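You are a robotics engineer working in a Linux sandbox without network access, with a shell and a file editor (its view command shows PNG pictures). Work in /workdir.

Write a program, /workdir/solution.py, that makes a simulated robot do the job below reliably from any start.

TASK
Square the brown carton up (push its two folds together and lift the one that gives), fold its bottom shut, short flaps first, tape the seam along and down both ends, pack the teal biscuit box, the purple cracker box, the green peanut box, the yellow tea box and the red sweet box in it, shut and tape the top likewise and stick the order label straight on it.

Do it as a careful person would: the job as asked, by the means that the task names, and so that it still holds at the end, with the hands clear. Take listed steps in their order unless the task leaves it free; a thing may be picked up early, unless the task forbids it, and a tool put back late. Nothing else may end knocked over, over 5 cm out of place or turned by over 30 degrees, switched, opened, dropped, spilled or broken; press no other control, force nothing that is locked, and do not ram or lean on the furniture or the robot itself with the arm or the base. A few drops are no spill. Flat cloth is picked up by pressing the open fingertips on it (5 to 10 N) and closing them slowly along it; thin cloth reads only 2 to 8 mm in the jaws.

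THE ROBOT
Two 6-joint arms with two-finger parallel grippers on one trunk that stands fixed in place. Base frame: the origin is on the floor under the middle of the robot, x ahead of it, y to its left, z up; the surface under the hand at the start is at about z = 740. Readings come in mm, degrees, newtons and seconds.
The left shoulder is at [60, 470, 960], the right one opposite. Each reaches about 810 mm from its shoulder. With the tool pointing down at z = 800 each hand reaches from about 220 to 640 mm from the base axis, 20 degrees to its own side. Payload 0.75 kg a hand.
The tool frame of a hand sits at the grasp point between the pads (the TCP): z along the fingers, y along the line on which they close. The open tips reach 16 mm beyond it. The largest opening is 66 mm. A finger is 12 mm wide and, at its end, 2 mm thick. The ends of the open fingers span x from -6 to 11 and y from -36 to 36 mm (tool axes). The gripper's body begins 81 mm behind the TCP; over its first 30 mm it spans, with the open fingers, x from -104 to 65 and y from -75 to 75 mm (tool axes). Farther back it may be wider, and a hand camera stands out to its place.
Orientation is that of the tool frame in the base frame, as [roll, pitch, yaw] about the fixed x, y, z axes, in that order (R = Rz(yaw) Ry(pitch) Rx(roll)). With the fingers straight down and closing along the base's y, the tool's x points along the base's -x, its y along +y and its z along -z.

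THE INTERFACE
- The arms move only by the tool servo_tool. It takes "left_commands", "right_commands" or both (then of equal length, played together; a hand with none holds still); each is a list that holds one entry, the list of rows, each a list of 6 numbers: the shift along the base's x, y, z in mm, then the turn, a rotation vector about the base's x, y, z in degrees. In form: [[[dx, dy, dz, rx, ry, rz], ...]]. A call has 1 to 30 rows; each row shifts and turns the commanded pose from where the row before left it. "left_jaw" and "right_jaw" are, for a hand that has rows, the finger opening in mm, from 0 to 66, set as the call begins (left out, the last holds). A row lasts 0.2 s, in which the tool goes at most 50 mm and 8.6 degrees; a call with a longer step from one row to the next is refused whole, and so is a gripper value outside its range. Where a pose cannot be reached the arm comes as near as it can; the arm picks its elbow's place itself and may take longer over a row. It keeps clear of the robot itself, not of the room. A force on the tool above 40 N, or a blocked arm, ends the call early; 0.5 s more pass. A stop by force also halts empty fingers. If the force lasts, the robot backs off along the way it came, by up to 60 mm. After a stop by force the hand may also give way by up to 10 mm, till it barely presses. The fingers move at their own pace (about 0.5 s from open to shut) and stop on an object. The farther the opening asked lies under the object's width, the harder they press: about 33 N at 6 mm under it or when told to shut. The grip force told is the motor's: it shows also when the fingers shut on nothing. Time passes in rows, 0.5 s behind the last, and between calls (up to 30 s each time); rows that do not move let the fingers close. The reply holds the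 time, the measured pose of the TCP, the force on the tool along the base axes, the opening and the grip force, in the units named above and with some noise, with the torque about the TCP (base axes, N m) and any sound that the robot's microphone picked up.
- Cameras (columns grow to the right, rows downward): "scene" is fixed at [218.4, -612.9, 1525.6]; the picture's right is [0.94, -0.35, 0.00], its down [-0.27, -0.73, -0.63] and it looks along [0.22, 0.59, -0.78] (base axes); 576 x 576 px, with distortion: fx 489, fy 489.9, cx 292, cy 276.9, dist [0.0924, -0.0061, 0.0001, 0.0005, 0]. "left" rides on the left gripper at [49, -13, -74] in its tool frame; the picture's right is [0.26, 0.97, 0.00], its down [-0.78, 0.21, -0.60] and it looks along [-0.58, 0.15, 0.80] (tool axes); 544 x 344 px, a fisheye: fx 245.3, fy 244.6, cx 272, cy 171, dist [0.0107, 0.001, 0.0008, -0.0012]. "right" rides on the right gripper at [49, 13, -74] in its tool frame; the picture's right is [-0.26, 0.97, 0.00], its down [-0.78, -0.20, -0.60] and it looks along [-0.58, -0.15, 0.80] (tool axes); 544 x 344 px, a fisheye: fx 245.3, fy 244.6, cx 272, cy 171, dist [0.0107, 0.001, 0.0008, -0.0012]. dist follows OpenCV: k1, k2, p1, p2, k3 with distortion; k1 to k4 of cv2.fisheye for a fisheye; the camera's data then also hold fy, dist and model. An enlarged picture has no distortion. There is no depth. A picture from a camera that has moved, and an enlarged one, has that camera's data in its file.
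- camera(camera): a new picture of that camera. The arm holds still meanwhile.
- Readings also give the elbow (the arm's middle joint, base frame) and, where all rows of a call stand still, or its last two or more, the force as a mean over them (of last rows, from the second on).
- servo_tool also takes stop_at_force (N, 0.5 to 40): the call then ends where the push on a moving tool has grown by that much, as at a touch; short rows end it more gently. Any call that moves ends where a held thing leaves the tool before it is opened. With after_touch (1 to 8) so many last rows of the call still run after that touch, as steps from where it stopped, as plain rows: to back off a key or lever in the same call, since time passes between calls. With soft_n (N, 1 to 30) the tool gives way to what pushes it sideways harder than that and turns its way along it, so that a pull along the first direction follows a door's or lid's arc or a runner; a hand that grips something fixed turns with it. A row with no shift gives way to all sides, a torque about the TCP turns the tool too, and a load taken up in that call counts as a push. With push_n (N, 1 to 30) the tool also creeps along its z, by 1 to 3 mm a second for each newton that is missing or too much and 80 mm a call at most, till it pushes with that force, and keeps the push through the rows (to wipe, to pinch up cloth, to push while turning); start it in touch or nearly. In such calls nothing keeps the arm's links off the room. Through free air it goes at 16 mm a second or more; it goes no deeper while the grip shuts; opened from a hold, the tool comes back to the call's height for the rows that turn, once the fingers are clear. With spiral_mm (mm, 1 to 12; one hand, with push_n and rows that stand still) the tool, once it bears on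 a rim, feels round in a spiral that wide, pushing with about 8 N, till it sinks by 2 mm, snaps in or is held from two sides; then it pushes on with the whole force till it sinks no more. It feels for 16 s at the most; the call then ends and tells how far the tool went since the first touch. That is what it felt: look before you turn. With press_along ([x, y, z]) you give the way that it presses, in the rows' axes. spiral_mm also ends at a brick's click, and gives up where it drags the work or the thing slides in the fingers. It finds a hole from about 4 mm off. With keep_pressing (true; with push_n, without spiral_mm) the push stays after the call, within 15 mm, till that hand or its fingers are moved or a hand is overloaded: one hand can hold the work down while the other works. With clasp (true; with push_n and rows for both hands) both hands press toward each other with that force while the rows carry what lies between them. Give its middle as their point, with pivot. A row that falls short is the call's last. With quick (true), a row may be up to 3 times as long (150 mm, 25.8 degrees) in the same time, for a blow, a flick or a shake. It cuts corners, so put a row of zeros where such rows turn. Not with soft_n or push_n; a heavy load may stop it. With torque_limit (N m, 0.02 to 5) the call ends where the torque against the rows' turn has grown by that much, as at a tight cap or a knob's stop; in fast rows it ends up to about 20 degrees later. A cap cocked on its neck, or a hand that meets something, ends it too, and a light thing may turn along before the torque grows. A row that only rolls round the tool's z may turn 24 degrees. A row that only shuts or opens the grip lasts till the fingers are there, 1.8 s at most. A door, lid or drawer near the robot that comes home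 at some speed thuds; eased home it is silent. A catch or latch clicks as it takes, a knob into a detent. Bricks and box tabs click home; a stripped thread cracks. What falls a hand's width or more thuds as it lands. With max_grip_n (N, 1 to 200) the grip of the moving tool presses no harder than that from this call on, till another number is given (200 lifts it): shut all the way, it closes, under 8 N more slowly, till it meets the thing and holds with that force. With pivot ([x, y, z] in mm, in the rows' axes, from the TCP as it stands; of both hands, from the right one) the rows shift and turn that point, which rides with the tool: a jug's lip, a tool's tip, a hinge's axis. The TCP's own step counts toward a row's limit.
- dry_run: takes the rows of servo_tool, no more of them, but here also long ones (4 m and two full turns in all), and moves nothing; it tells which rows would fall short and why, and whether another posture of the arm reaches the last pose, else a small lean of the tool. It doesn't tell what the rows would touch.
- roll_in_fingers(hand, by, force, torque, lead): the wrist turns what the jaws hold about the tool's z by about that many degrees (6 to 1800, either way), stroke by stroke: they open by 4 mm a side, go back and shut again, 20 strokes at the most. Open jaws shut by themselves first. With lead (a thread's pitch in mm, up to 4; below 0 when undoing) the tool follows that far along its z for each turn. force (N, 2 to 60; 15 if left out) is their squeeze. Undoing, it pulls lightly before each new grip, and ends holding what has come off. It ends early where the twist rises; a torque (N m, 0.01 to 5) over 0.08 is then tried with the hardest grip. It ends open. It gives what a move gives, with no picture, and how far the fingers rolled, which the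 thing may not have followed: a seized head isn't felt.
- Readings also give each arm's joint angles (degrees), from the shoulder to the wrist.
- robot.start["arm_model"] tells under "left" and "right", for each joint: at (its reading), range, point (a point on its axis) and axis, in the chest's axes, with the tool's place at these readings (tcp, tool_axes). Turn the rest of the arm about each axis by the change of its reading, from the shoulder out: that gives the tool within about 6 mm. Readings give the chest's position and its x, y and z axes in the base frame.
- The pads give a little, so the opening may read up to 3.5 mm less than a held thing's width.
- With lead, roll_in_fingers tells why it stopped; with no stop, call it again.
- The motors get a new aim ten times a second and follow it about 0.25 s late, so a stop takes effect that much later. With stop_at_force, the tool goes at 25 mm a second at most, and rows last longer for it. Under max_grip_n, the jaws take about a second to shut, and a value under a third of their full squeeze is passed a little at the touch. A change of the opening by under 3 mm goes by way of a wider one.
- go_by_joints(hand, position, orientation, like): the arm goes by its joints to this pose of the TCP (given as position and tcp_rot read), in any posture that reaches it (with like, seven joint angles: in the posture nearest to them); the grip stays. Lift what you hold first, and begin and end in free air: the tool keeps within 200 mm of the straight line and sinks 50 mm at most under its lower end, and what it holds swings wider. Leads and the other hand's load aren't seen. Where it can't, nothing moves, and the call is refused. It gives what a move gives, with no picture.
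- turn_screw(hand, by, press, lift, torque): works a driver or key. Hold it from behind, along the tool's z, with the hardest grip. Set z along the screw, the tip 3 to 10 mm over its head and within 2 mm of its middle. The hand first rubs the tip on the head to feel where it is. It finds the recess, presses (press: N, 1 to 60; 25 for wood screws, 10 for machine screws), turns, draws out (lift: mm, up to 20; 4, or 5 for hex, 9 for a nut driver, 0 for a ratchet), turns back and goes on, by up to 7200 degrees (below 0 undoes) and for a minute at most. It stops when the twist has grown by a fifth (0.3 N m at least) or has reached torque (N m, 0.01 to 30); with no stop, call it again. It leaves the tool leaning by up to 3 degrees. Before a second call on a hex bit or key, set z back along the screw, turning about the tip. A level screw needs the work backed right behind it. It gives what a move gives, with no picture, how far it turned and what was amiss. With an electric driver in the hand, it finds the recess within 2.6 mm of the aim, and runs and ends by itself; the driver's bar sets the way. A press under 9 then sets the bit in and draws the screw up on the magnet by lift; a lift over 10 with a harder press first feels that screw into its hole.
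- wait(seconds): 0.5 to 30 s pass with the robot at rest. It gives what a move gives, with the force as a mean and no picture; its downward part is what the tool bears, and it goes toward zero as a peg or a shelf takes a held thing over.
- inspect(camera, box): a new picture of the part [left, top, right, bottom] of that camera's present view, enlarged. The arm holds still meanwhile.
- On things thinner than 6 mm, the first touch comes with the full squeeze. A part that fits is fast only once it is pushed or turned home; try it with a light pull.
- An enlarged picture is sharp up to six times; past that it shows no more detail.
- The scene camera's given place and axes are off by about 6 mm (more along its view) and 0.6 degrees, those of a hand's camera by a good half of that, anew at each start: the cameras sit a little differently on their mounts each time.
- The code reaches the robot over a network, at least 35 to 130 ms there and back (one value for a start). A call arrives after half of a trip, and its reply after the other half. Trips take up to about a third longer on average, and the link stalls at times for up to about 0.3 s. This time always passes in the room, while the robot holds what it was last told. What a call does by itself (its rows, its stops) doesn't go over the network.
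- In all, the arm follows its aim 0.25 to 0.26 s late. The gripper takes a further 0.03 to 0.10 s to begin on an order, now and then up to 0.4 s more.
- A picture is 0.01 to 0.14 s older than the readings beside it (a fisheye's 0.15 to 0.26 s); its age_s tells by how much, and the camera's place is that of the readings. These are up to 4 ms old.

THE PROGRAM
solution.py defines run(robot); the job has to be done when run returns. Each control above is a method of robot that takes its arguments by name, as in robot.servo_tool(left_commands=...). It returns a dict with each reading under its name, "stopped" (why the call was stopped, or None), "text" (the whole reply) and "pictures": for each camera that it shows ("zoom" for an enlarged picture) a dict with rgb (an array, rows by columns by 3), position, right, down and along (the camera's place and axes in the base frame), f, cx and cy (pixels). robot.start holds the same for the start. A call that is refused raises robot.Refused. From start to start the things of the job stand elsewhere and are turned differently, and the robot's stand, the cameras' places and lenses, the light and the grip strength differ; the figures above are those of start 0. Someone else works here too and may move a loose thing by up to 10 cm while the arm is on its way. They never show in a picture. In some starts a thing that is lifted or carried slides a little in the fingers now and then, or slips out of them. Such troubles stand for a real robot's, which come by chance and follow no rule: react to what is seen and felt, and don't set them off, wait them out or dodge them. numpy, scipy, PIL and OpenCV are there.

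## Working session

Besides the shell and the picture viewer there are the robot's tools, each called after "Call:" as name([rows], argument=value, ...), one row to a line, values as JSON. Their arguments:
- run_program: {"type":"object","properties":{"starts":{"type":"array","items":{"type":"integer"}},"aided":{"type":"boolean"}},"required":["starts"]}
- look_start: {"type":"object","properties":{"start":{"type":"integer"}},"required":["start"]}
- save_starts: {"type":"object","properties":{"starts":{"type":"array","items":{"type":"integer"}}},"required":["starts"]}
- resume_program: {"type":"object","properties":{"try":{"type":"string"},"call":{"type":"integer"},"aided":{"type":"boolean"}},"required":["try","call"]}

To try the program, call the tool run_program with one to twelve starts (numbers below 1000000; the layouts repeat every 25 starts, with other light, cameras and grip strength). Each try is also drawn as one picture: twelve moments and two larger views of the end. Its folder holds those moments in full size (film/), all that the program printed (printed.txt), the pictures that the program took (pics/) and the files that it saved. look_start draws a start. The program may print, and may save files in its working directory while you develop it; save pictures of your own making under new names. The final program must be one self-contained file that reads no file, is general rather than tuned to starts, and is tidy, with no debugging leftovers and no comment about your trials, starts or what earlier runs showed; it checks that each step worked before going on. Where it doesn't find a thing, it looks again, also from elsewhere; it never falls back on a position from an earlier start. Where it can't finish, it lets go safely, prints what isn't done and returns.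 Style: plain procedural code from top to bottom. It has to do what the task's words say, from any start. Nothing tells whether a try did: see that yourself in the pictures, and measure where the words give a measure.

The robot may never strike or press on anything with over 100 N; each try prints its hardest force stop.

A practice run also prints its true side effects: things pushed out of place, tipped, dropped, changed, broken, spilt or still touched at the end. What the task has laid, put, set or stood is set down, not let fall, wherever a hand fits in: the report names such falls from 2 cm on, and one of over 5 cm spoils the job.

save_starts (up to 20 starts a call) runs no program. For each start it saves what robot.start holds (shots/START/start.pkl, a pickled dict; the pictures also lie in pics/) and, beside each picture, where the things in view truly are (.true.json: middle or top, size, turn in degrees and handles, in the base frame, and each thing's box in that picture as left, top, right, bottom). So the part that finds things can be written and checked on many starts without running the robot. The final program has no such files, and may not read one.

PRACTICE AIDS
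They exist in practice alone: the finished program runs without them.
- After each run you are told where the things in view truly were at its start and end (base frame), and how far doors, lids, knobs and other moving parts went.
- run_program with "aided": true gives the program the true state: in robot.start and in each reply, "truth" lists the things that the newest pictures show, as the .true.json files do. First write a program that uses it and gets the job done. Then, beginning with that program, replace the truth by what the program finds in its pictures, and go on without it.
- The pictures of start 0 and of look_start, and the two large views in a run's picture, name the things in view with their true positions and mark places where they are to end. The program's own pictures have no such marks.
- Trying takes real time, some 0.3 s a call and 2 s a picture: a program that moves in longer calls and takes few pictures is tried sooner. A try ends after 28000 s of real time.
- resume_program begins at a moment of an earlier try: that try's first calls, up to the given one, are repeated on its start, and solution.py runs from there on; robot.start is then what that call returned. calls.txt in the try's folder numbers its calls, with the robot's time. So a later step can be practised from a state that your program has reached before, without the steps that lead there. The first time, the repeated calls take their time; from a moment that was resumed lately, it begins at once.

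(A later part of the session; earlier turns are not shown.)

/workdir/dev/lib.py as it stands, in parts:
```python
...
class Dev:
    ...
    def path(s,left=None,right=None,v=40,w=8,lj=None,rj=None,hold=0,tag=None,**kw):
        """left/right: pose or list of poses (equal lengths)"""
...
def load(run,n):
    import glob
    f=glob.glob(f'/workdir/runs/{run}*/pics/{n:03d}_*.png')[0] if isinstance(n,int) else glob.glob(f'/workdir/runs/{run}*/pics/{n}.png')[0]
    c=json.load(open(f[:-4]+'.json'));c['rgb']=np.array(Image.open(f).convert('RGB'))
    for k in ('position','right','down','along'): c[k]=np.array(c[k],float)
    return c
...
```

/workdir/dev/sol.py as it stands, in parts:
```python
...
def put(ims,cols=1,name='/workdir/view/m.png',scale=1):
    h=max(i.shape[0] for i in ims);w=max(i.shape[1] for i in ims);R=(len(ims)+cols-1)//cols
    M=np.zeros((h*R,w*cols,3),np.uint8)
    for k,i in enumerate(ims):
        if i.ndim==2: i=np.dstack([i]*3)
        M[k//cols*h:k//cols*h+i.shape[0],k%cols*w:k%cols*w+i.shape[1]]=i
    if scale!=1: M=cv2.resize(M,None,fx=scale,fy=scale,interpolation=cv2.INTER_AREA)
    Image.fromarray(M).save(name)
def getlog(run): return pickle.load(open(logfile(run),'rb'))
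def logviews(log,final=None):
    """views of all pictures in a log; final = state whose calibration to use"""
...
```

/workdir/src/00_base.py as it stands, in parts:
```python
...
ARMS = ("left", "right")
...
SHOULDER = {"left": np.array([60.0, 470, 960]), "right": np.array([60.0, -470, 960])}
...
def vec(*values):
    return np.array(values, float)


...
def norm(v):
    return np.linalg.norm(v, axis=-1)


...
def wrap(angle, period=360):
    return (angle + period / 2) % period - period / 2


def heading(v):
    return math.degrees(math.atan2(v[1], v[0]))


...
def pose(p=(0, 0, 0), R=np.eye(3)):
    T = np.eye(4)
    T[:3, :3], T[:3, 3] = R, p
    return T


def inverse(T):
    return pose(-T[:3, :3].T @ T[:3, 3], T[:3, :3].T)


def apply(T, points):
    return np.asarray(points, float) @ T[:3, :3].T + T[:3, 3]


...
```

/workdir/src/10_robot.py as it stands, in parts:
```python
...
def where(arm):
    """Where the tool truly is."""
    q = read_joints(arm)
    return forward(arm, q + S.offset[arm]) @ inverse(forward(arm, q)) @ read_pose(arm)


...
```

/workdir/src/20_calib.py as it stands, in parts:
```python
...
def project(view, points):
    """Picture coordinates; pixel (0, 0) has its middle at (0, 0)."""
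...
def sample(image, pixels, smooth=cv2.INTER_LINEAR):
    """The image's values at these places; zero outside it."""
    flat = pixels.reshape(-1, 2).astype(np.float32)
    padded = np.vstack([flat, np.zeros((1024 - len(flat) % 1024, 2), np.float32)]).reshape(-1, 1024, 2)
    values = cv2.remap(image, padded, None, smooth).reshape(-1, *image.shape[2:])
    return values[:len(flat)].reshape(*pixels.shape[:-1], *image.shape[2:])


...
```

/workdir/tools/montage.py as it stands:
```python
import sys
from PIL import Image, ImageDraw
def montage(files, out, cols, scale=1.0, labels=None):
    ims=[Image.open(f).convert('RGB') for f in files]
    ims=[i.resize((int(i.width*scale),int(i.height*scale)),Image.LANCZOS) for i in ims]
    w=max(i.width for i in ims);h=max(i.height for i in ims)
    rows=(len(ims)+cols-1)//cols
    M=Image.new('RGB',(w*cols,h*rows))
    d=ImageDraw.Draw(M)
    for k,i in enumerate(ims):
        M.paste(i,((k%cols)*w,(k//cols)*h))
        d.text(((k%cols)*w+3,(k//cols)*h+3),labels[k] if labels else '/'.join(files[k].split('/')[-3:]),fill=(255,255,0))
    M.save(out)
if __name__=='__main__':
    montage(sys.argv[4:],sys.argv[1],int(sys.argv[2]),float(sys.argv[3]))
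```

Call:
resume_program(try="044_start3", call=26, aided=true)

```text
start 3: the program ran to its end; ended at 53 s after 6 calls; force stops 0; side effects: none; picture: runs/054_start3/film.png
truly, at the start (base frame, mm): teal biscuit box middle [356.0, -28.0, 758.0], turned 18.0 degrees; brown carton inside top [405.0, -222.0, 818.0], turned -113.0 degrees; purple cracker box middle [362.0, 61.0, 760.0], turned -8.0 degrees; green peanut box middle [672.0, -112.0, 757.0], turned -117.0 degrees; yellow tea box middle [564.0, -43.0, 761.0], turned -19.0 degrees; red sweet box middle [552.0, 37.0, 753.0], turned 2.0 degrees; order label middle [630.0, -308.0, 815.0], turned -77.0 degrees; brown carton back wall middle [392.0, -379.0, 751.0], turned to 178.0 degrees (shut 90.0, open 0.0); brown carton back top flap middle [478.0, -416.0, 751.0], turned to 0.0 degrees (shut 90.0, open 0.0); brown carton right wall middle [378.0, -412.0, 744.0], turned to 2.0 degrees (shut 90.0, open 0.0); brown carton right top flap middle [461.0, -447.0, 744.0], turned to -0.0 degrees (shut 90.0, open 0.0); brown carton back bottom flap middle [305.0, -342.0, 751.0], turned to 0.0 degrees (shut 90.0, open 0.0); brown carton right bottom flap middle [295.0, -376.0, 744.0], turned to -0.0 degrees (shut 90.0, open 0.0); brown carton front top flap middle [537.0, -278.0, 742.0], turned to 0.0 degrees (shut 90.0, open 0.0); red tape gun middle [551.0, -589.0, 769.0], turned -5.0 degrees; brown carton left bottom flap middle [381.0, -174.0, 748.0], turned to 0.0 degrees (shut 90.0, open 0.0)
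truly, at the end (base frame, mm): teal biscuit box middle [356.0, -28.0, 758.0], turned 18.0 degrees; brown carton inside top [405.0, -222.0, 818.0], turned -113.0 degrees; purple cracker box middle [362.0, 61.0, 760.0], turned -8.0 degrees; green peanut box middle [672.0, -112.0, 757.0], turned -117.0 degrees; yellow tea box middle [564.0, -43.0, 761.0], turned -19.0 degrees; red sweet box middle [552.0, 37.0, 753.0], turned 2.0 degrees; order label middle [630.0, -308.0, 815.0], turned -77.0 degrees; red tape gun middle [551.0, -589.0, 769.0], turned -5.0 degrees; brown carton right top flap middle [461.0, -447.0, 744.0], turned to -0.0 degrees (shut 90.0, open 0.0); brown carton back top flap middle [478.0, -416.0, 751.0], turned to 0.0 degrees (shut 90.0, open 0.0); brown carton right wall middle [378.0, -412.0, 744.0], turned to 2.0 degrees (shut 90.0, open 0.0); brown carton back wall middle [392.0, -379.0, 751.0], turned to 178.0 degrees (shut 90.0, open 0.0); silver stem middle [600.0, -712.0, 796.0], turned 90.0 degrees; yellow collar middle [547.0, -713.0, 762.0], turned 90.0 degrees; brown carton right bottom flap middle [295.0, -376.0, 744.0], turned to -0.0 degrees (shut 90.0, open 0.0); red ticket holder middle [572.0, -768.0, 766.0], turned 180.0 degrees
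truly, parts that move: brown carton back wall turns from 90 (shut) to 0 (open) degrees: 178 at the start, 178 to 178 on the way, 178 at the end; brown carton back top flap turns from 90 (shut) to 0 (open) degrees: 0 at the start, 0 to 0 on the way, 0 at the end; brown carton right wall turns from 90 (shut) to 0 (open) degrees: 2 at the start, 2 to 2 on the way, 2 at the end; brown carton right top flap turns from 90 (shut) to 0 (open) degrees: -0 at the start, -0 to -0 on the way, -0 at the end; brown carton back bottom flap turns from 90 (shut) to 0 (open) degrees: 0 at the start, 0 to 0 on the way, 0 at the end; brown carton right bottom flap turns from 90 (shut) to 0 (open) degrees: -0 at the start, -0 to -0 on the way, -0 at the end; brown carton front top flap turns from 90 (shut) to 0 (open) degrees: 0 at the start, 0 to 0 on the way, 0 at the end; brown carton left bottom flap turns from 90 (shut) to 0 (open) degrees: 0 at the start, 0 to 0 on the way, 0 at the end
```

```bash
cd /workdir; ls runs/054_start3/pics; sed -n 270,323p dev/lib.py; cat dev/sol.py tools/last.py tools/mock2.py tools/build.py; python3 tools/last.py 3 3 1 054_start3
```

```text
034_zoom.json
034_zoom.png
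037_zoom.json
037_zoom.png
040_zoom.json
040_zoom.png
    """frame on the table under a standing carton: x = long axis to the left, y = short axis, z up"""
    u=K[:3,1]*A(1,1,0);u=unit(u if u[1]>0 else -u)
    return pose(A(K[0,3],K[1,3],740),np.column_stack([u,np.cross(A(0,0,1),u),A(0,0,1)]))
def heading(v): return np.degrees(np.arctan2(v[1],v[0]))
def sc(a): return np.sin(np.radians(a)),np.cos(np.radians(a))
_show=Dev.show
def _show2(s,tag='',arms=('left','right')):
    s.r['text']='\n'.join(l for l in s.r['text'].split('\n') if not l.startswith('stops so far'));_show(s,tag,arms)
Dev.show=_show2
def grid(lo,hi,step=14):
    ax=[np.linspace(a,b,max(2,int(np.ceil((b-a)/step))+1)) for a,b in zip(lo,hi)]
    P=np.stack(np.meshgrid(*ax,indexing='ij'),-1).reshape(-1,3)
    return P[((P==lo)|(P==hi)).any(1)]
BODY=np.vstack([grid((-20,-75,-105),(20,75,-81)),grid((-104,-21,-128),(-60,21,-84)),grid((-60,-15,-150),(-20,15,-120)),grid((25,-30,-108),(65,30,-76)),grid((-28,-36,-215),(28,36,-105),20)])
def fingers(jaw,skip=0):
    P=[]
    for d in np.arange(skip,98,8.):
        for s in (1,-1):
            for y in (jaw/2+.07*d,jaw/2+2+min(.42*d,28)):
                for x in (-3-min(.38*d,26),2.5,8+min(.27*d,19)): P.append((x,s*y,16-d))
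    return np.array(P)
def handpts(T,jaw=0,skip=24): return ap(T,np.vstack([BODY,fingers(jaw,skip)]))
def boxdist(P,T,half):
    q=np.abs((P-T[:3,3])@T[:3,:3])-half
    return (np.linalg.norm(np.maximum(q,0),axis=1)+np.minimum(q.max(1),0)).min()
def panels(W,base,short=(0,0),long=(0,0)):
    """walls (solid) and upper flaps of a standing carton; base = height of the walls' lower edge; angles (+,-) side"""
    B=[(W@pose((0,0,(base+111)/2)),A(113.5,78.5,(base+111)/2))]
    for s,a,b in zip((1,-1),short,long):
        B.append((W@pose((s*111.75,0,base+107),ry(-s*a))@pose((0,0,38)),A(2,73,38)))
        B.append((W@pose((0,s*76.75,base+111),rx(s*b))@pose((0,0,38)),A(112,2,38)))
    return B
def clear(P,boxes): return min(boxdist(P,*b) for b in boxes)
from scipy.spatial import cKDTree
def gap(P,Q): return cKDTree(P).query(Q)[0].min()
HI[4]=112
def transit(d,arm,T,jaw=None,flip=False,step=7,**kw):
    q0=ik_near(arm,d.cmd[arm],joints(d.r,arm));q1=ik(arm,T,flip)
    Ts=jpath(arm,q0,q1,step)
    zmin=min(handpts(U,0,0)[:,2].min() for U in Ts)
    print('  transit',arm,q0,q1,'zmin',round(zmin))
    return d.go(arm,Ts,jaw=jaw,**kw)
MOCK=[False]
_kshow=kshow
def kshow(d,expect=None):
    if MOCK[0]:
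        if expect is not None: d.K=expect
        return getattr(d,'K',None) if hasattr(d,'K') else carton_truth(d)
    K=carton_truth(d);print(f'  K{d.n}',K[:3,3].round(),'up',round(-K[2,0],2),'h',round(heading(K[:3,1])),end='');d.truth.pop('brown carton',0);d.carton();return K
def carton(s):
    t=s.truth;print(' ',' '.join(f"{''.join(w[0] for w in k.split()) if 'wall' in k else k.split()[0][:2]+k.split()[1][0].upper()}={v['now']:.0f}" for k,v in sorted(t.items(),key=lambda kv:kv[0].split()[1:][:1]+[kv[0]]) if 'now' in v and ('wall' in k and k[0]=='b' or 'flap' in k and abs(v['now'])>2.5)))
Dev.carton=carton
WORLD=[]
def world(*B): WORLD[:]=[b for x in B for b in x]
"""from sol import * : the program's functions for offline work"""
import glob as _g
for _f in sorted(_g.glob('/workdir/src/*.py'))+['/workdir/dev/tail.py']: exec(compile(open(_f).read(),_f,'exec'))
MOCK[0]=True
from PIL import Image
import json,time
def put(ims,cols=1,name='/workdir/view/m.png',scale=1):
    h=max(i.shape[0] for i in ims);w=max(i.shape[1] for i in ims);R=(len(ims)+cols-1)//cols
    M=np.zeros((h*R,w*cols,3),np.uint8)
    for k,i in enumerate(ims):
        if i.ndim==2: i=np.dstack([i]*3)
        M[k//cols*h:k//cols*h+i.shape[0],k%cols*w:k%cols*w+i.shape[1]]=i
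    if scale!=1: M=cv2.resize(M,None,fx=scale,fy=scale,interpolation=cv2.INTER_AREA)
    Image.fromarray(M).save(name)
def getlog(run): return pickle.load(open(logfile(run),'rb'))
def logviews(log,final=None):
    """views of all pictures in a log; final = state whose calibration to use"""
    V=[]
    for n,(name,kw,r,st) in enumerate(log):
        if name in('camera','inspect'):
            vars(S).update(copy.deepcopy(st))
            if final: vars(S).update({k:copy.deepcopy(final[k]) for k in('offset','mount','scene_error')})
            v=as_view(kw['camera'],r['pictures'][kw['camera'] if name=='camera' else 'zoom']);v.n=n+1;v.truth=r.get('truth');v.state=st;V.append(v)
    return V
import sys,glob,subprocess
# montage of the last n pictures of the newest (or named) run
n=int(sys.argv[1]);cols=sys.argv[2];sc=sys.argv[3];run=sys.argv[4] if len(sys.argv)>4 else sorted(glob.glob('/workdir/runs/*'))[-1].split('/')[-1]
f=sorted(glob.glob(f'/workdir/runs/{run}*/pics/*.png'))[-n:]
subprocess.run(['python','/workdir/tools/montage.py','/workdir/view/m.png',cols,sc]+f)
"""runs solution.py against a kinematic stand-in"""
import sys,os,copy,pickle;import numpy as np;os.chdir('/tmp')
g={};exec(compile(open('/workdir/solution.py').read(),'/workdir/solution.py','exec'),g);g['MOCK'][0]=True
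from types import SimpleNamespace;G=SimpleNamespace(**g);S=G.S
class Robot:
    def __init__(s):
        s.start=pickle.load(open(f'/workdir/shots/{sys.argv[1] if len(sys.argv)>1 else 2}/start.pkl','rb'));s.r=s.start;s.t=0;s.n=0;s.pics=dict(s.start['pictures'])
        s.q={a:np.delete(np.array(s.r[a+'_joint angles']),2) for a in G.ARMS};s.cmd={a:G.forward(a,s.q[a]) for a in G.ARMS};s.jaw={a:66 for a in G.ARMS}
    def sync(s,S,log):
        s.r=S.reading;s.cmd=copy.deepcopy(S.command);s.q={a:G.nearest(a,s.cmd[a],S.q[a]) for a in G.ARMS};s.n=len(log);s.jaw={a:s.r[a+'_gripper_width'] for a in G.ARMS}
    def reply(s):
        r={k:v for k,v in s.r.items() if k not in('truth','pictures')};r['stopped']=None;r['text']='';r['time_s']=round(s.t,1);r['pictures']={}
        for a in G.ARMS:
            q=S.q[a]-S.offset[a];T=G.forward(a,q)
            r[a+'_position']=list(T[:3,3]);r[a+'_tcp_rot']=list(G.Rotation.from_matrix(T[:3,:3]).as_euler('xyz',degrees=True));r[a+'_joint angles']=list(np.insert(q,2,0));r[a+'_gripper_width']=s.jaw[a]
        return r
    def servo_tool(s,**k):
        s.n+=1;seq={a:[s.q[a]] for a in G.ARMS}
        for a in G.ARMS:
            s.jaw[a]=k.get(a+'_jaw',s.jaw[a]);rows=k.get(a+'_commands',[[]])[0];worst=99;q5=99;jump=0
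            for w in rows:
                assert np.linalg.norm(w[:3])<=50 and np.linalg.norm(w[3:])<=8.6
                s.cmd[a]=G.stepped(s.cmd[a],np.array(w));q=G.nearest(a,s.cmd[a],s.q[a])
                if q is None: worst=-99;continue
                jump=max(jump,np.abs(q-s.q[a]).max());s.q[a]=q;worst=min(worst,G.margin(q));q5=min(q5,abs(q[4]));seq[a].append(q)
            if rows: n=len(rows)
            if worst<2 or jump>20: print(f'!! call {s.n} {a} margin {worst:.0f} q5 {q5:.0f} jump {jump:.0f}',s.q[a],s.cmd[a][:3,3])
        s.t+=.2*n+.6
        if 'check_rows' in g: g['check_rows'](s.n,seq,s.jaw)
        return s.reply()
    def go_by_joints(s,hand,position,orientation,like):
        s.n+=1;s.cmd[hand]=G.pose(position,G.Rotation.from_euler('xyz',orientation,degrees=True).as_matrix());s.q[hand]=G.nearest(hand,s.cmd[hand],s.q[hand]);return s.reply()
    def wait(s,seconds): s.n+=1;s.t+=seconds;return s.reply()
    def camera(s,camera,**k): s.n+=1;return {'pictures':{camera:s.pics[camera],'zoom':s.pics[camera]},'stopped':None,'text':''}
    inspect=camera
R=Robot();g['run'](R);print('mock ok, time',round(R.t),'calls',R.n)
"""build.py [exp file]: solution.py = src/* (+ dev tail + experiment)"""
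import sys,glob
src=''.join(open(f).read() for f in sorted(glob.glob('/workdir/src/*.py')))
if len(sys.argv)>1: src+=open('/workdir/dev/tail.py').read()+'\n\n'+open(sys.argv[1]).read()
open('/workdir/solution.py','w').write(src)
```

View /workdir/view/m.png

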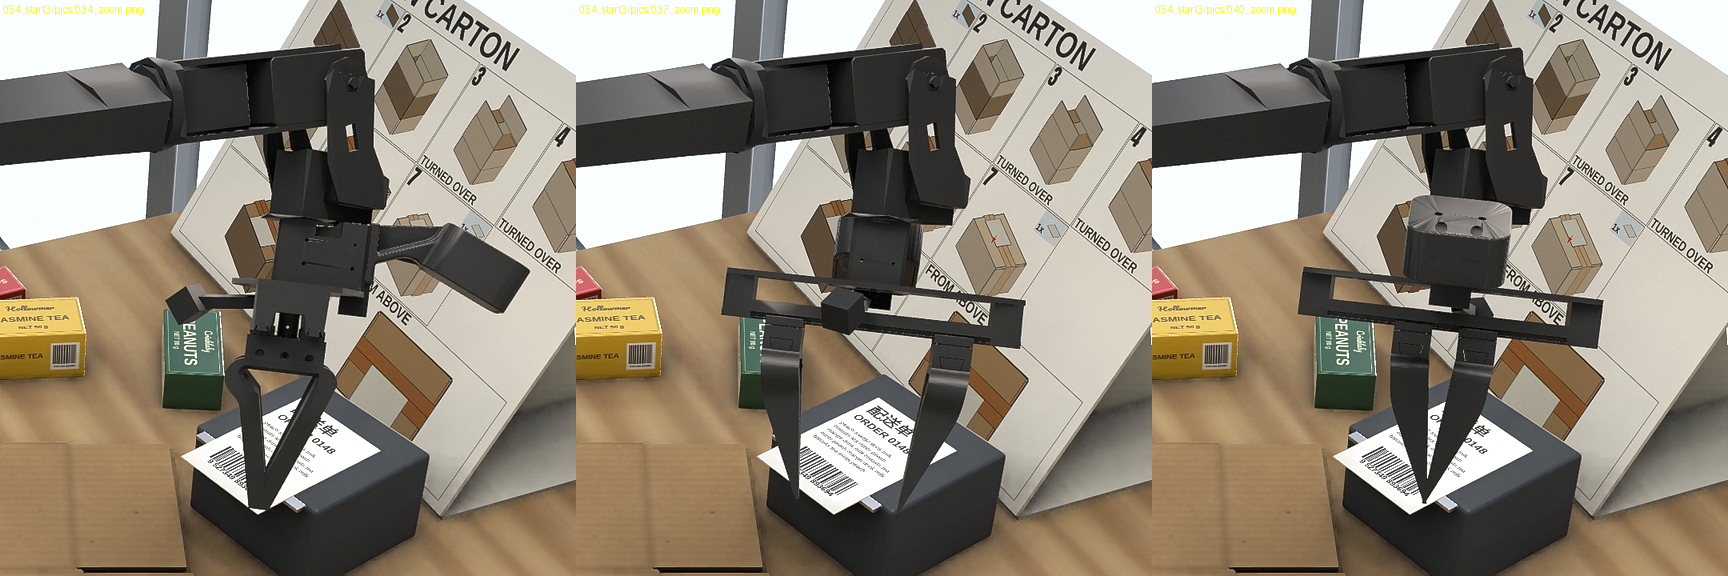

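```bash
cd /workdir; cat > /tmp/h.py <<'E'
import sys;sys.path.insert(0,'/workdir/dev')
from sol import *
st,log=getlog('054_start3');V=logviews(log)[-3:]
ims=[]
for k,v in enumerate(V):
    vars(S).update(copy.deepcopy(v.state));T=where('right')
    a,z=np.meshgrid(np.arange(-130,130,.4),np.arange(-260,30,.4))
    P=np.dstack([a,0*a,z]) if k==0 else np.dstack([0*a,a,z])
    im=sample(v.rgb,project(v,apply(T,P))).copy()
    im=np.clip(255*(im/255.)**.6,0,255).astype(np.uint8)
    for g in range(-120,130,20):
        x=int((g+130)/.4);cv2.line(im,(x,0),(x,im.shape[0]),(0,200,255) if g else (255,0,0),1);cv2.putText(im,str(g),(x+2,12),0,.35,(255,0,0))
    for g in range(-240,30,20):
        y=int((g+260)/.4);cv2.line(im,(0,y),(im.shape[1],y),(0,200,255) if g else (255,0,0),1);cv2.putText(im,str(g),(2,y-2),0,.35,(255,0,0))
    ims.append(im);print(apply(inverse(T),v.pose[:3,3]))
put(ims,3)
E
timeout 100 python3 /tmp/h.py
```

```text
[  -2.7 -969.1  -81.1]
[970.2  -0.1 -76.7]
[-970.6    4.2  -79.9]
```

View /workdir/view/m.png

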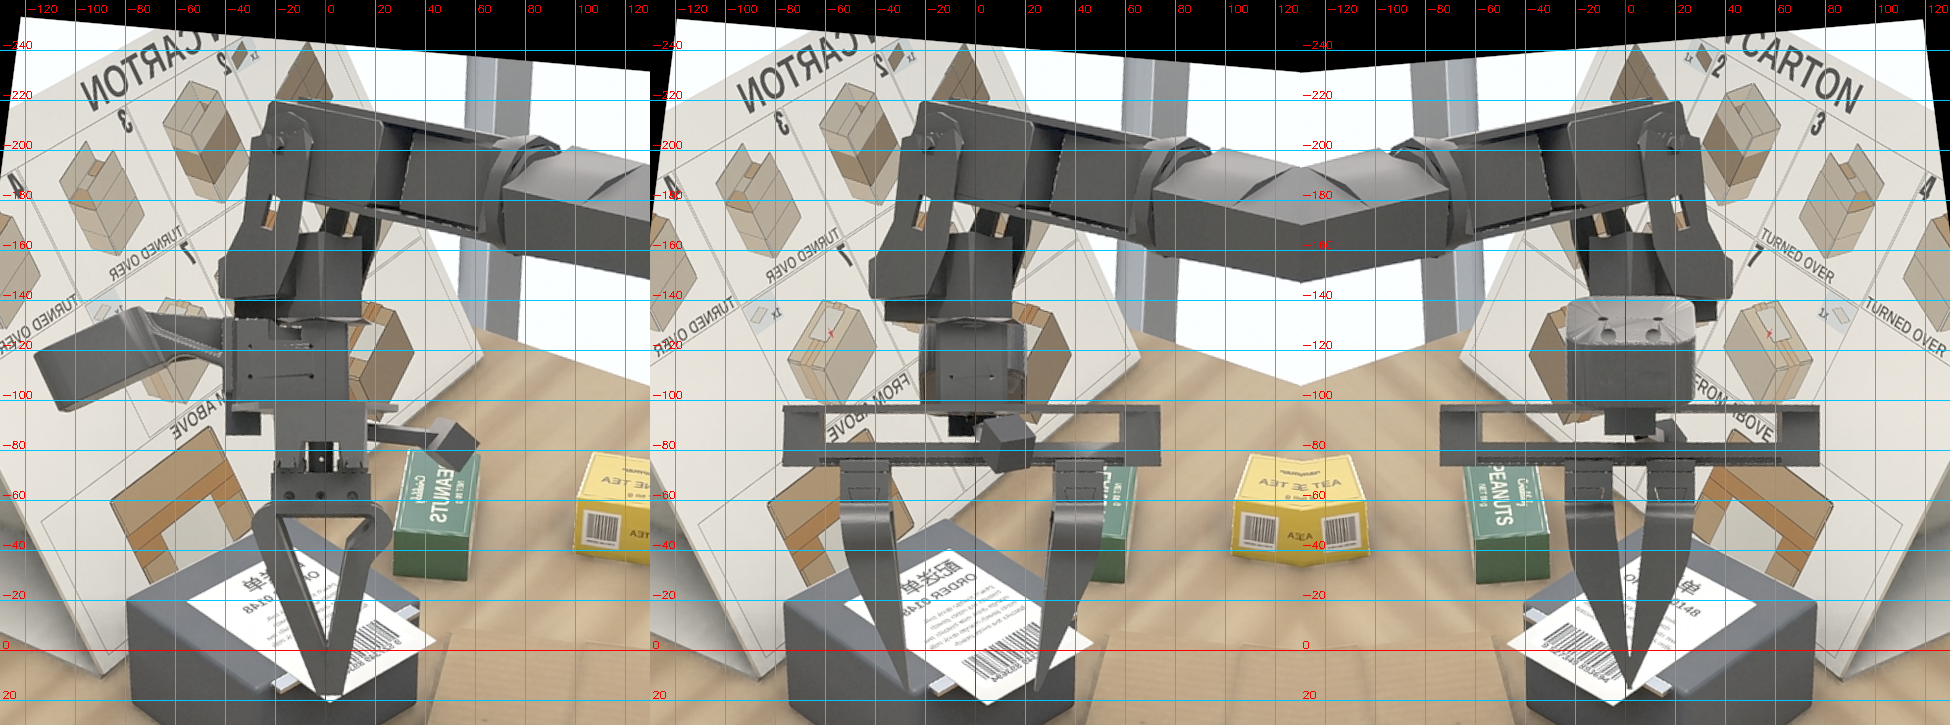

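```bash
cd /workdir
cat > /tmp/l.py <<'E'
import sys;sys.path.insert(0,'/workdir/dev')
from sol import *
for n in range(25):
    T={}
    for f in glob.glob(f'/workdir/shots/{n}/pics/*.true.json'):
        j=json.load(open(f)); j=j if isinstance(j,list) else j.get('things',j)
        T.update({t['name']:t for t in j})
    if n==0: print(list(T), T['teal biscuit box'], T['order label'])
    o=f'{n:2d}'
    for k in ('teal biscuit box','purple cracker box','green peanut box','yellow tea box','red sweet box','order label'):
        if k not in T: o+=' | ?';continue
        c=vec(*T[k]['centre']);y=T[k]['yaw'];o+=f' |{c[0]:.0f},{c[1]:.0f},{y:.0f}'
        a=min(ARMS,key=lambda a:norm((c-SHOULDER[a])[:2]));d=c-SHOULDER[a];o+=f' {a[0].upper()}{norm(d[:2]):.0f}/{abs(wrap(y-heading(d),180)):.0f}'
    print(o)
E
timeout 100 python3 /tmp/l.py; python3 tools/montage.py view/m.png 3 1 shots/2/raw_scene.png shots/3/raw_scene.png shots/8/raw_scene.png
```

```text
['teal biscuit box', 'brown carton inside', 'purple cracker box', 'green peanut box', 'yellow tea box', 'red sweet box', 'order label', 'brown carton back bottom flap', 'brown carton back wall', 'brown carton front bottom flap', 'brown carton left bottom flap', 'brown carton right bottom flap', 'brown carton left wall', 'brown carton right wall', 'brown carton back top flap', 'brown carton front top flap'] {'name': 'teal biscuit box', 'centre': [352.0, 155.0, 758.0], 'size': [115.0, 50.0, 36.0], 'yaw': 19.0, 'tilt': 0, 'foot_top_z': [740.0, 776.0], 'box': [288, 72, 323, 142]} {'name': 'order label', 'centre': [644.0, -261.0, 815.0], 'size': [76.0, 114.0, 0.0], 'yaw': -85.0, 'tilt': 0, 'foot_top_z': [814.0, 816.0], 'box': [74, 191, 100, 213]}
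 0 |352,155,19 L430/66 |529,162,99 L561/48 |664,102,141 L707/8 |649,-109,5 R691/27 |580,-25,99 R684/58 |644,-261,-85 R620/75
 1 |369,-20,25 R546/31 |334,86,175 L472/49 |510,-49,5 R616/38 |657,-172,141 R667/66 |533,33,83 L644/54 |638,-373,-99 R586/71
 2 |359,225,2 L387/41 |319,326,175 L296/24 |509,253,-135 L499/71 |667,123,96 L699/54 |606,313,-93 L568/77 |649,-145,-90 R673/61
 3 |356,-28,18 R532/38 |362,61,-8 L508/46 |672,-112,-117 R709/33 |564,-43,-19 R661/59 |552,37,2 L655/43 |630,-308,-77 R593/87
 4 |359,275,2 L357/35 |364,355,-2 L325/19 |639,344,-152 L593/40 |481,369,-87 L433/74 |689,211,157 L680/1 |649,-95,-90 R698/58
 5 |389,160,6 L452/49 |345,254,7 L358/44 |648,76,-133 L708/81 |648,248,-89 L629/68 |528,206,63 L537/88 |629,-179,-106 R639/47
 6 |393,70,-13 L520/37 |328,170,4 L402/52 |627,-53,126 R704/90 |592,155,-180 L618/31 |543,64,-89 L631/49 |630,-317,-87 R590/78
 7 |335,173,-3 L405/44 |362,275,-2 L359/31 |498,191,152 L519/4 |671,126,123 L701/28 |597,271,-180 L573/20 |622,-222,-89 R614/67
 8 |464,193,-23 L490/11 |323,226,-56 L359/13 |581,68,-159 L658/59 |635,245,123 L617/36 |586,-61,-78 R666/64 |637,-191,-85 R641/69
 9 |353,225,-7 L382/33 |343,319,6 L321/34 |630,161,37 L648/65 |490,261,147 L478/7 |606,283,104 L577/57 |639,-126,-88 R673/61
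10 |469,217,171 L481/23 |397,302,12 L377/38 |693,186,-75 L694/51 |591,227,100 L584/55 |668,325,143 L625/24 |633,-108,-98 R678/50
11 |579,72,140 L654/3 |319,36,12 L505/71 |425,104,97 L517/38 |612,-44,-84 R697/58 |576,-176,-95 R594/55 |585,-325,-91 R545/74
12 |362,116,13 L465/63 |422,207,167 L447/23 |627,143,106 L655/44 |529,117,-172 L587/45 |556,-36,-58 R659/81 |616,-258,-90 R595/69
13 |435,18,0 L587/50 |403,111,-15 L497/31 |631,95,-106 L683/73 |668,-180,-98 R674/57 |536,52,-91 L633/50 |626,-325,-97 R584/69
14 |354,167,-3 L422/43 |379,253,11 L386/45 |602,85,175 L665/30 |520,167,166 L551/19 |653,234,-80 L638/58 |619,-205,-97 R619/58
15 |457,67,92 L566/43 |316,122,-16 L432/38 |604,-235,168 R593/35 |613,-31,-46 R706/84 |563,96,-36 L627/1 |565,-354,-92 R518/75
16 |328,166,-4 L405/45 |336,263,1 L345/38 |578,98,-130 L638/86 |555,230,33 L550/59 |694,200,122 L689/35 |640,-134,-93 R670/57
17 |351,69,5 L495/59 |324,168,4 L401/53 |540,26,15 L654/58 |672,147,80 L692/72 |564,116,43 L616/78 |627,-228,-97 R616/60
18 |491,66,-167 L591/56 |349,131,-76 L445/26 |626,-112,-84 R670/64 |490,165,-5 L527/30 |650,136,30 L678/60 |634,-298,-85 R599/78
19 |411,126,-3 L491/41 |399,203,3 L432/41 |538,171,-10 L564/22 |681,170,80 L690/74 |621,71,-33 L688/2 |683,-130,-103 R710/48
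20 |365,171,0 L427/44 |330,254,16 L346/55 |532,234,44 L528/71 |677,227,30 L663/51 |600,54,-101 L682/63 |633,-195,-83 R636/71
21 |359,225,2 L387/41 |364,305,-2 L346/26 |668,220,57 L657/79 |504,305,2 L474/22 |667,115,4 L703/34 |649,-145,-90 R673/61
22 |378,231,-5 L398/32 |378,304,4 L359/32 |512,245,8 L505/34 |625,290,-154 L593/44 |668,145,130 L689/22 |618,-134,-91 R651/58
23 |359,75,2 L495/55 |364,155,-2 L438/44 |628,-102,165 R677/48 |481,104,106 L558/33 |574,81,153 L645/10 |649,-295,-90 R614/73
24 |341,154,7 L423/55 |356,260,-9 L363/26 |518,176,12 L544/45 |475,263,-90 L464/63 |567,47,31 L660/71 |634,-106,-97 R680/51
```

View /workdir/view/m.png

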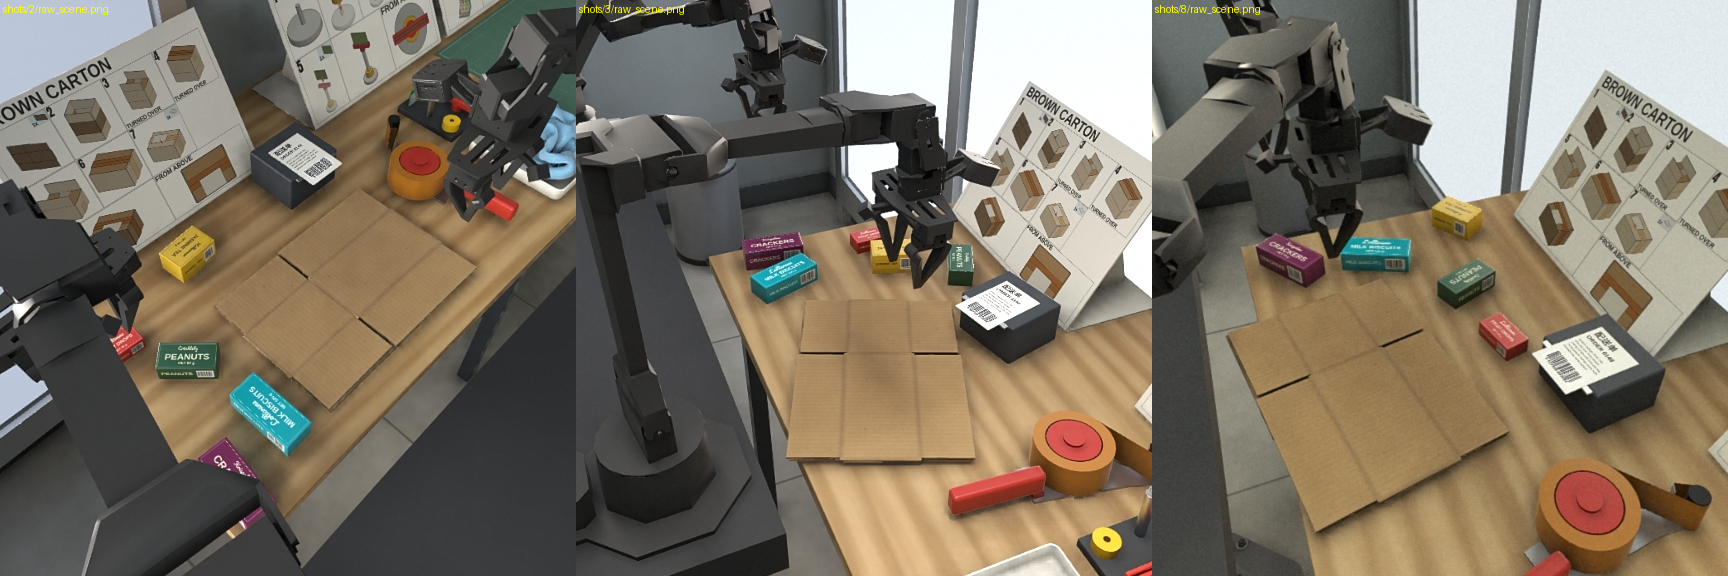

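```bash
cd /workdir; cat exp/gun1.py exp/long1.py exp/tape6.py exp/tape7.py
```

```text
ROLLER = vec(141.5, -50.5, 0)
def run(robot):
    resume(robot, '045', 105)
    W = work(kshow()); h = heading(W[:3, 0]); world(W, 76, (90, 90), (90, 90))
    def hold(z): return tip(apply(W, (86, 0, 189 + z)), aim(h + 180, 48))
    go('left', [hold(70), hold(32)], jaw=62); settle('left'); show('above', ['left'], W)
    go('left', [hold(4), pressing(hold(0), -UP * 18)], speed=10); show('hold', W=W); kshow()
    go('right', posture('right', tip(apply(W, (-110, 10, 300)), aim(h - 90, 25)))); kshow(); zoom(apply(W, (0, 0, 150)), 420)
    W = pose((405, -70, 740), rz(135)); h = 135; world(W, 76, (90, 90), (90, 90))
    go('left', pressing(hold(0), -UP * 16 + (0, 5, 0)), speed=8, turn=2); go('left', pressing(hold(0), -UP * 18)); show('dragged', ['left'], W); kshow()
    G = pose((473, -316, 769), rz(2)); S.grasp = pose((-46, -17.7, -3), ry(-33) @ aim(0, 0, 180)); T = G @ S.grasp
    print(solutions('right', T))
    go('right', [posture('right', shifted(T, (30, -70, 250))), shifted(T, (10, -40, 150)), shifted(T, UP * 45)], jaw=50); settle('right'); show('over gun', ['right'])
    if go('right', T, speed=15): return
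    show('at gun', ['right']); go('right', T, jaw=0, hold=3); show('gripped', ['right']); zoom(G[:3, 3], 450); gshow()
    go('right', [pressing(shifted(T, (0, -10, 30)), UP * 5.5), pressing(shifted(T, (0, -50, 130)), UP * 5.5)], speed=15); show('lifted', ['right']); zoom(G[:3, 3] + UP * 130, 450); gshow(); kshow()
def edge(W, side, u, a, drop=0):
    return apply(W, (u, side * (76.75 - 76 * sin(a)), 187 + 76 * cos(a) - drop))
def under(d): return vec(8 + 0.27 * d, 0, 16 - d)
def run(robot):
    resume_old(robot, '040', 85)
    W = work(kshow()); h = heading(W[:3, 0]); world(W, 76, (80, 90))
    go('right', shifted(goal('right'), UP * 30))
    for a in ARMS: fix_command(a)
    def near(a, drop): return tip(edge(W, 1, -10, a, drop), aim(h - 90, min(84, 134 - a)), under(20))
    go('right', [shifted(goal('right'), UP * 30), posture('right', near(0, -60)), near(0, -10)], jaw=36); show('above', W=W)
    settle('right'); show('settled', W=W); zoom(edge(W, 1, 0, 0), 420)
    WORLD[:] = []
    for angles in ((0, 5, 10, 20), (30, 40), (50, 60), (70, 80, 86)):
        if go('right', [pressing(near(a, 0), -UP * (8 if a else 3)) for a in angles], speed=8, turn=4): return
        show(angles[-1], ['right'], W); kshow()
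    zoom(edge(W, 1, 0, 0), 420); call('wait', seconds=2)
    W = work(kshow()); h = heading(W[:3, 0])
    def far(a, drop): return tip(edge(W, -1, -10, a, drop), aim(h - 90, 60), under(20))
    go('right', [shifted(near(80, 0), UP * 110 + 20 * W[:3, 1]), far(0, -35), far(0, -10)]); settle('right'); show('above', ['right'], W); kshow()
    for angles in ((0, 5, 10, 20), (30, 40), (50, 60), (70, 76)):
        if go('right', [pressing(far(a, 0), -UP * (9 if a else 3)) for a in angles], speed=8, turn=4): return
        show(angles[-1], ['right'], W); kshow()
    zoom(edge(W, 1, 0, 0), 420)
def run(robot):
    resume(robot, '047', 128); load_gun(); S.q['right'] = read_joints('right') + S.offset['right']
    W = work(kshow()); h = heading(W[:3, 0]); U, V = W[:3, 0], W[:3, 1]; B = V * 1.0
    def gs(tag):
        rshow(tag, W)
        if not MOCK[0]: t = TRUTH['red tape gun']; print('      gun', t['tilt'], 'roller', apply(inverse(W) @ gun_truth(), ROLLER), 'w', opening('right'))
    def at(u, z, phi, F=(0, 0, 0)): return carry(gunpose(W, u, z, phi), F)
    def roll(path, **k):
        if go('right', path, **k): raise Trouble('stopped')
    def left(path, **k):
        if go('left', path, **k): raise Trouble('stopped')
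    roll([at(-135, 143, 8), at(-125.5, 143, 8, U * 7)], speed=4, hold=2); gs('touch')
    roll(at(-125.5, 182, 8, U * 7), speed=5); gs('up')
    roll([at(-130, 186, 8), at(-128, 209, 8), at(-110, 209, 8)], speed=6); gs('hop'); settle('right'); gs('settled')
    roll(at(-110, 201, 8, -UP * 6), speed=4, hold=1); gs('down')
    roll(at(-50, 201, 8, -UP * 7 + B), speed=8); gs('top')
    if not MOCK[0] and apply(inverse(W) @ gun_truth(), ROLLER)[0] < -80: return
    def back(u, z, t): return tip(apply(W, (u, 0, z)), aim(h + 180, t))
    left([back(82, 215, 48), back(150, 230, 35), back(150, 60, 28)], speed=20)
    left(back(113, 50, 28), speed=10)
    left(pressing(back(45, 50, 30), -U * 2), speed=8); W = work(kshow()); gs('pushed')
    if MOCK[0]: K = shifted(carton_truth(), -U * 68); globals()['carton_truth'] = lambda: K; W = work(K)
    h = heading(W[:3, 0]); U, V = W[:3, 0], W[:3, 1]
    roll(at(45, 201, 0, -UP * 7 + B), speed=8); gs('top')
    def side(z): return tip(apply(W, (60, -62, 189 + z)), aim(h + 130, 58))
    left([back(170, 60, 30), back(220, 220, 25), posture('left', side(60)), side(5)], jaw=0); left(pressing(side(0), -UP * 18), speed=8); show('side', ['left'], W); W = work(kshow())
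    roll(at(108, 201, -50, -UP * 6 + B), speed=8, turn=5); gs('end'); W = work(kshow()); U = W[:3, 0]
    roll([at(112, 206, -50), at(132, 204, -50), at(132, 182, -50)], speed=6); gs('hop'); settle('right'); gs('settled')
    roll(at(125.5, 182, -50, -U * 6), speed=4, hold=1); gs('touch'); kshow()
    for z in (168, 154, 140):
        roll(at(125.5, z, -50, -U * 6 + B), speed=5); gs('down')
    for phi in (-42, -34, -26):
        roll(at(125.5, 140, phi, -U * 6 + B), speed=5); gs('tip')
    roll(at(165, 150, -26), speed=8); gs('off'); kshow()
    roll([at(150, 250, -10), at(-50, 300, 20)], speed=20); gs('away')
    left([side(40), back(220, 280, 25)]); look('left')
    zoom(apply(W, (30, 0, 170)), 380)
def run(robot):
    resume(robot, '052', 134)
    W = work(kshow()); h = heading(W[:3, 0]); U, V = W[:3, 0], W[:3, 1]; B = V * 1.0
    def gs(tag):
        rshow(tag, W)
        if not MOCK[0]: t = TRUTH['red tape gun']; print('      gun', t['tilt'], 'roller', apply(inverse(W) @ gun_truth(), ROLLER), 'w', opening('right'))
    def at(u, z, phi, F=(0, 0, 0)): return carry(gunpose(W, u, z, phi), F)
    def roll(path, **k):
        if go('right', path, **k): raise Trouble('stopped')
    def left(path, **k):
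        if go('left', path, **k): raise Trouble('stopped')
    roll(at(-101, 209, 8), speed=4); settle('right'); gs('settled')
    roll(at(-101, 201, 8, -UP * 6), speed=4, hold=1); gs('down')
    roll(at(-50, 201, 8, -UP * 7 + B), speed=8); gs('top')
    if not MOCK[0] and apply(inverse(W) @ gun_truth(), ROLLER)[0] < -80: return
    def back(u, z, t): return tip(apply(W, (u, 0, z)), aim(h + 180, t))
    left([back(82, 215, 48), back(150, 230, 35), back(150, 60, 28)], speed=20)
    left(back(113, 50, 28), speed=10)
    left(pressing(back(45, 50, 30), -U * 2), speed=8); W = work(kshow()); gs('pushed')
    if MOCK[0]: K = shifted(carton_truth(), -U * 68); globals()['carton_truth'] = lambda: K; W = work(K)
    h = heading(W[:3, 0]); U, V = W[:3, 0], W[:3, 1]
    roll(at(45, 201, 0, -UP * 7 + B), speed=8); gs('top')
    def side(z): return tip(apply(W, (60, -62, 189 + z)), aim(h + 130, 58))
    left([back(170, 60, 30), back(220, 220, 25), posture('left', side(60)), side(5)], jaw=0); left(pressing(side(0), -UP * 18), speed=8); show('side', ['left'], W); W = work(kshow())
    roll(at(104, 201, -50, -UP * 6 + B), speed=8, turn=5); gs('end'); W = work(kshow()); U = W[:3, 0]
    roll([at(106, 207, -50), at(132, 204, -50), at(132, 182, -50)], speed=6); gs('hop'); settle('right'); gs('settled')
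    roll(at(125.5, 182, -50, -U * 6), speed=4, hold=1); gs('touch'); kshow()
    for z in (168, 154, 140):
        roll(at(125.5, z, -50, -U * 6 + B), speed=5); gs('down')
    for phi in (-42, -34, -26):
        roll(at(125.5, 140, phi, -U * 6 + B), speed=5); gs('tip')
    roll(at(165, 150, -26), speed=8); gs('off'); kshow()
    roll([at(150, 250, -10), at(-50, 300, 20)], speed=20); gs('away')
    left([side(40), back(220, 280, 25)]); look('left')
    zoom(apply(W, (30, 0, 170)), 380)
```

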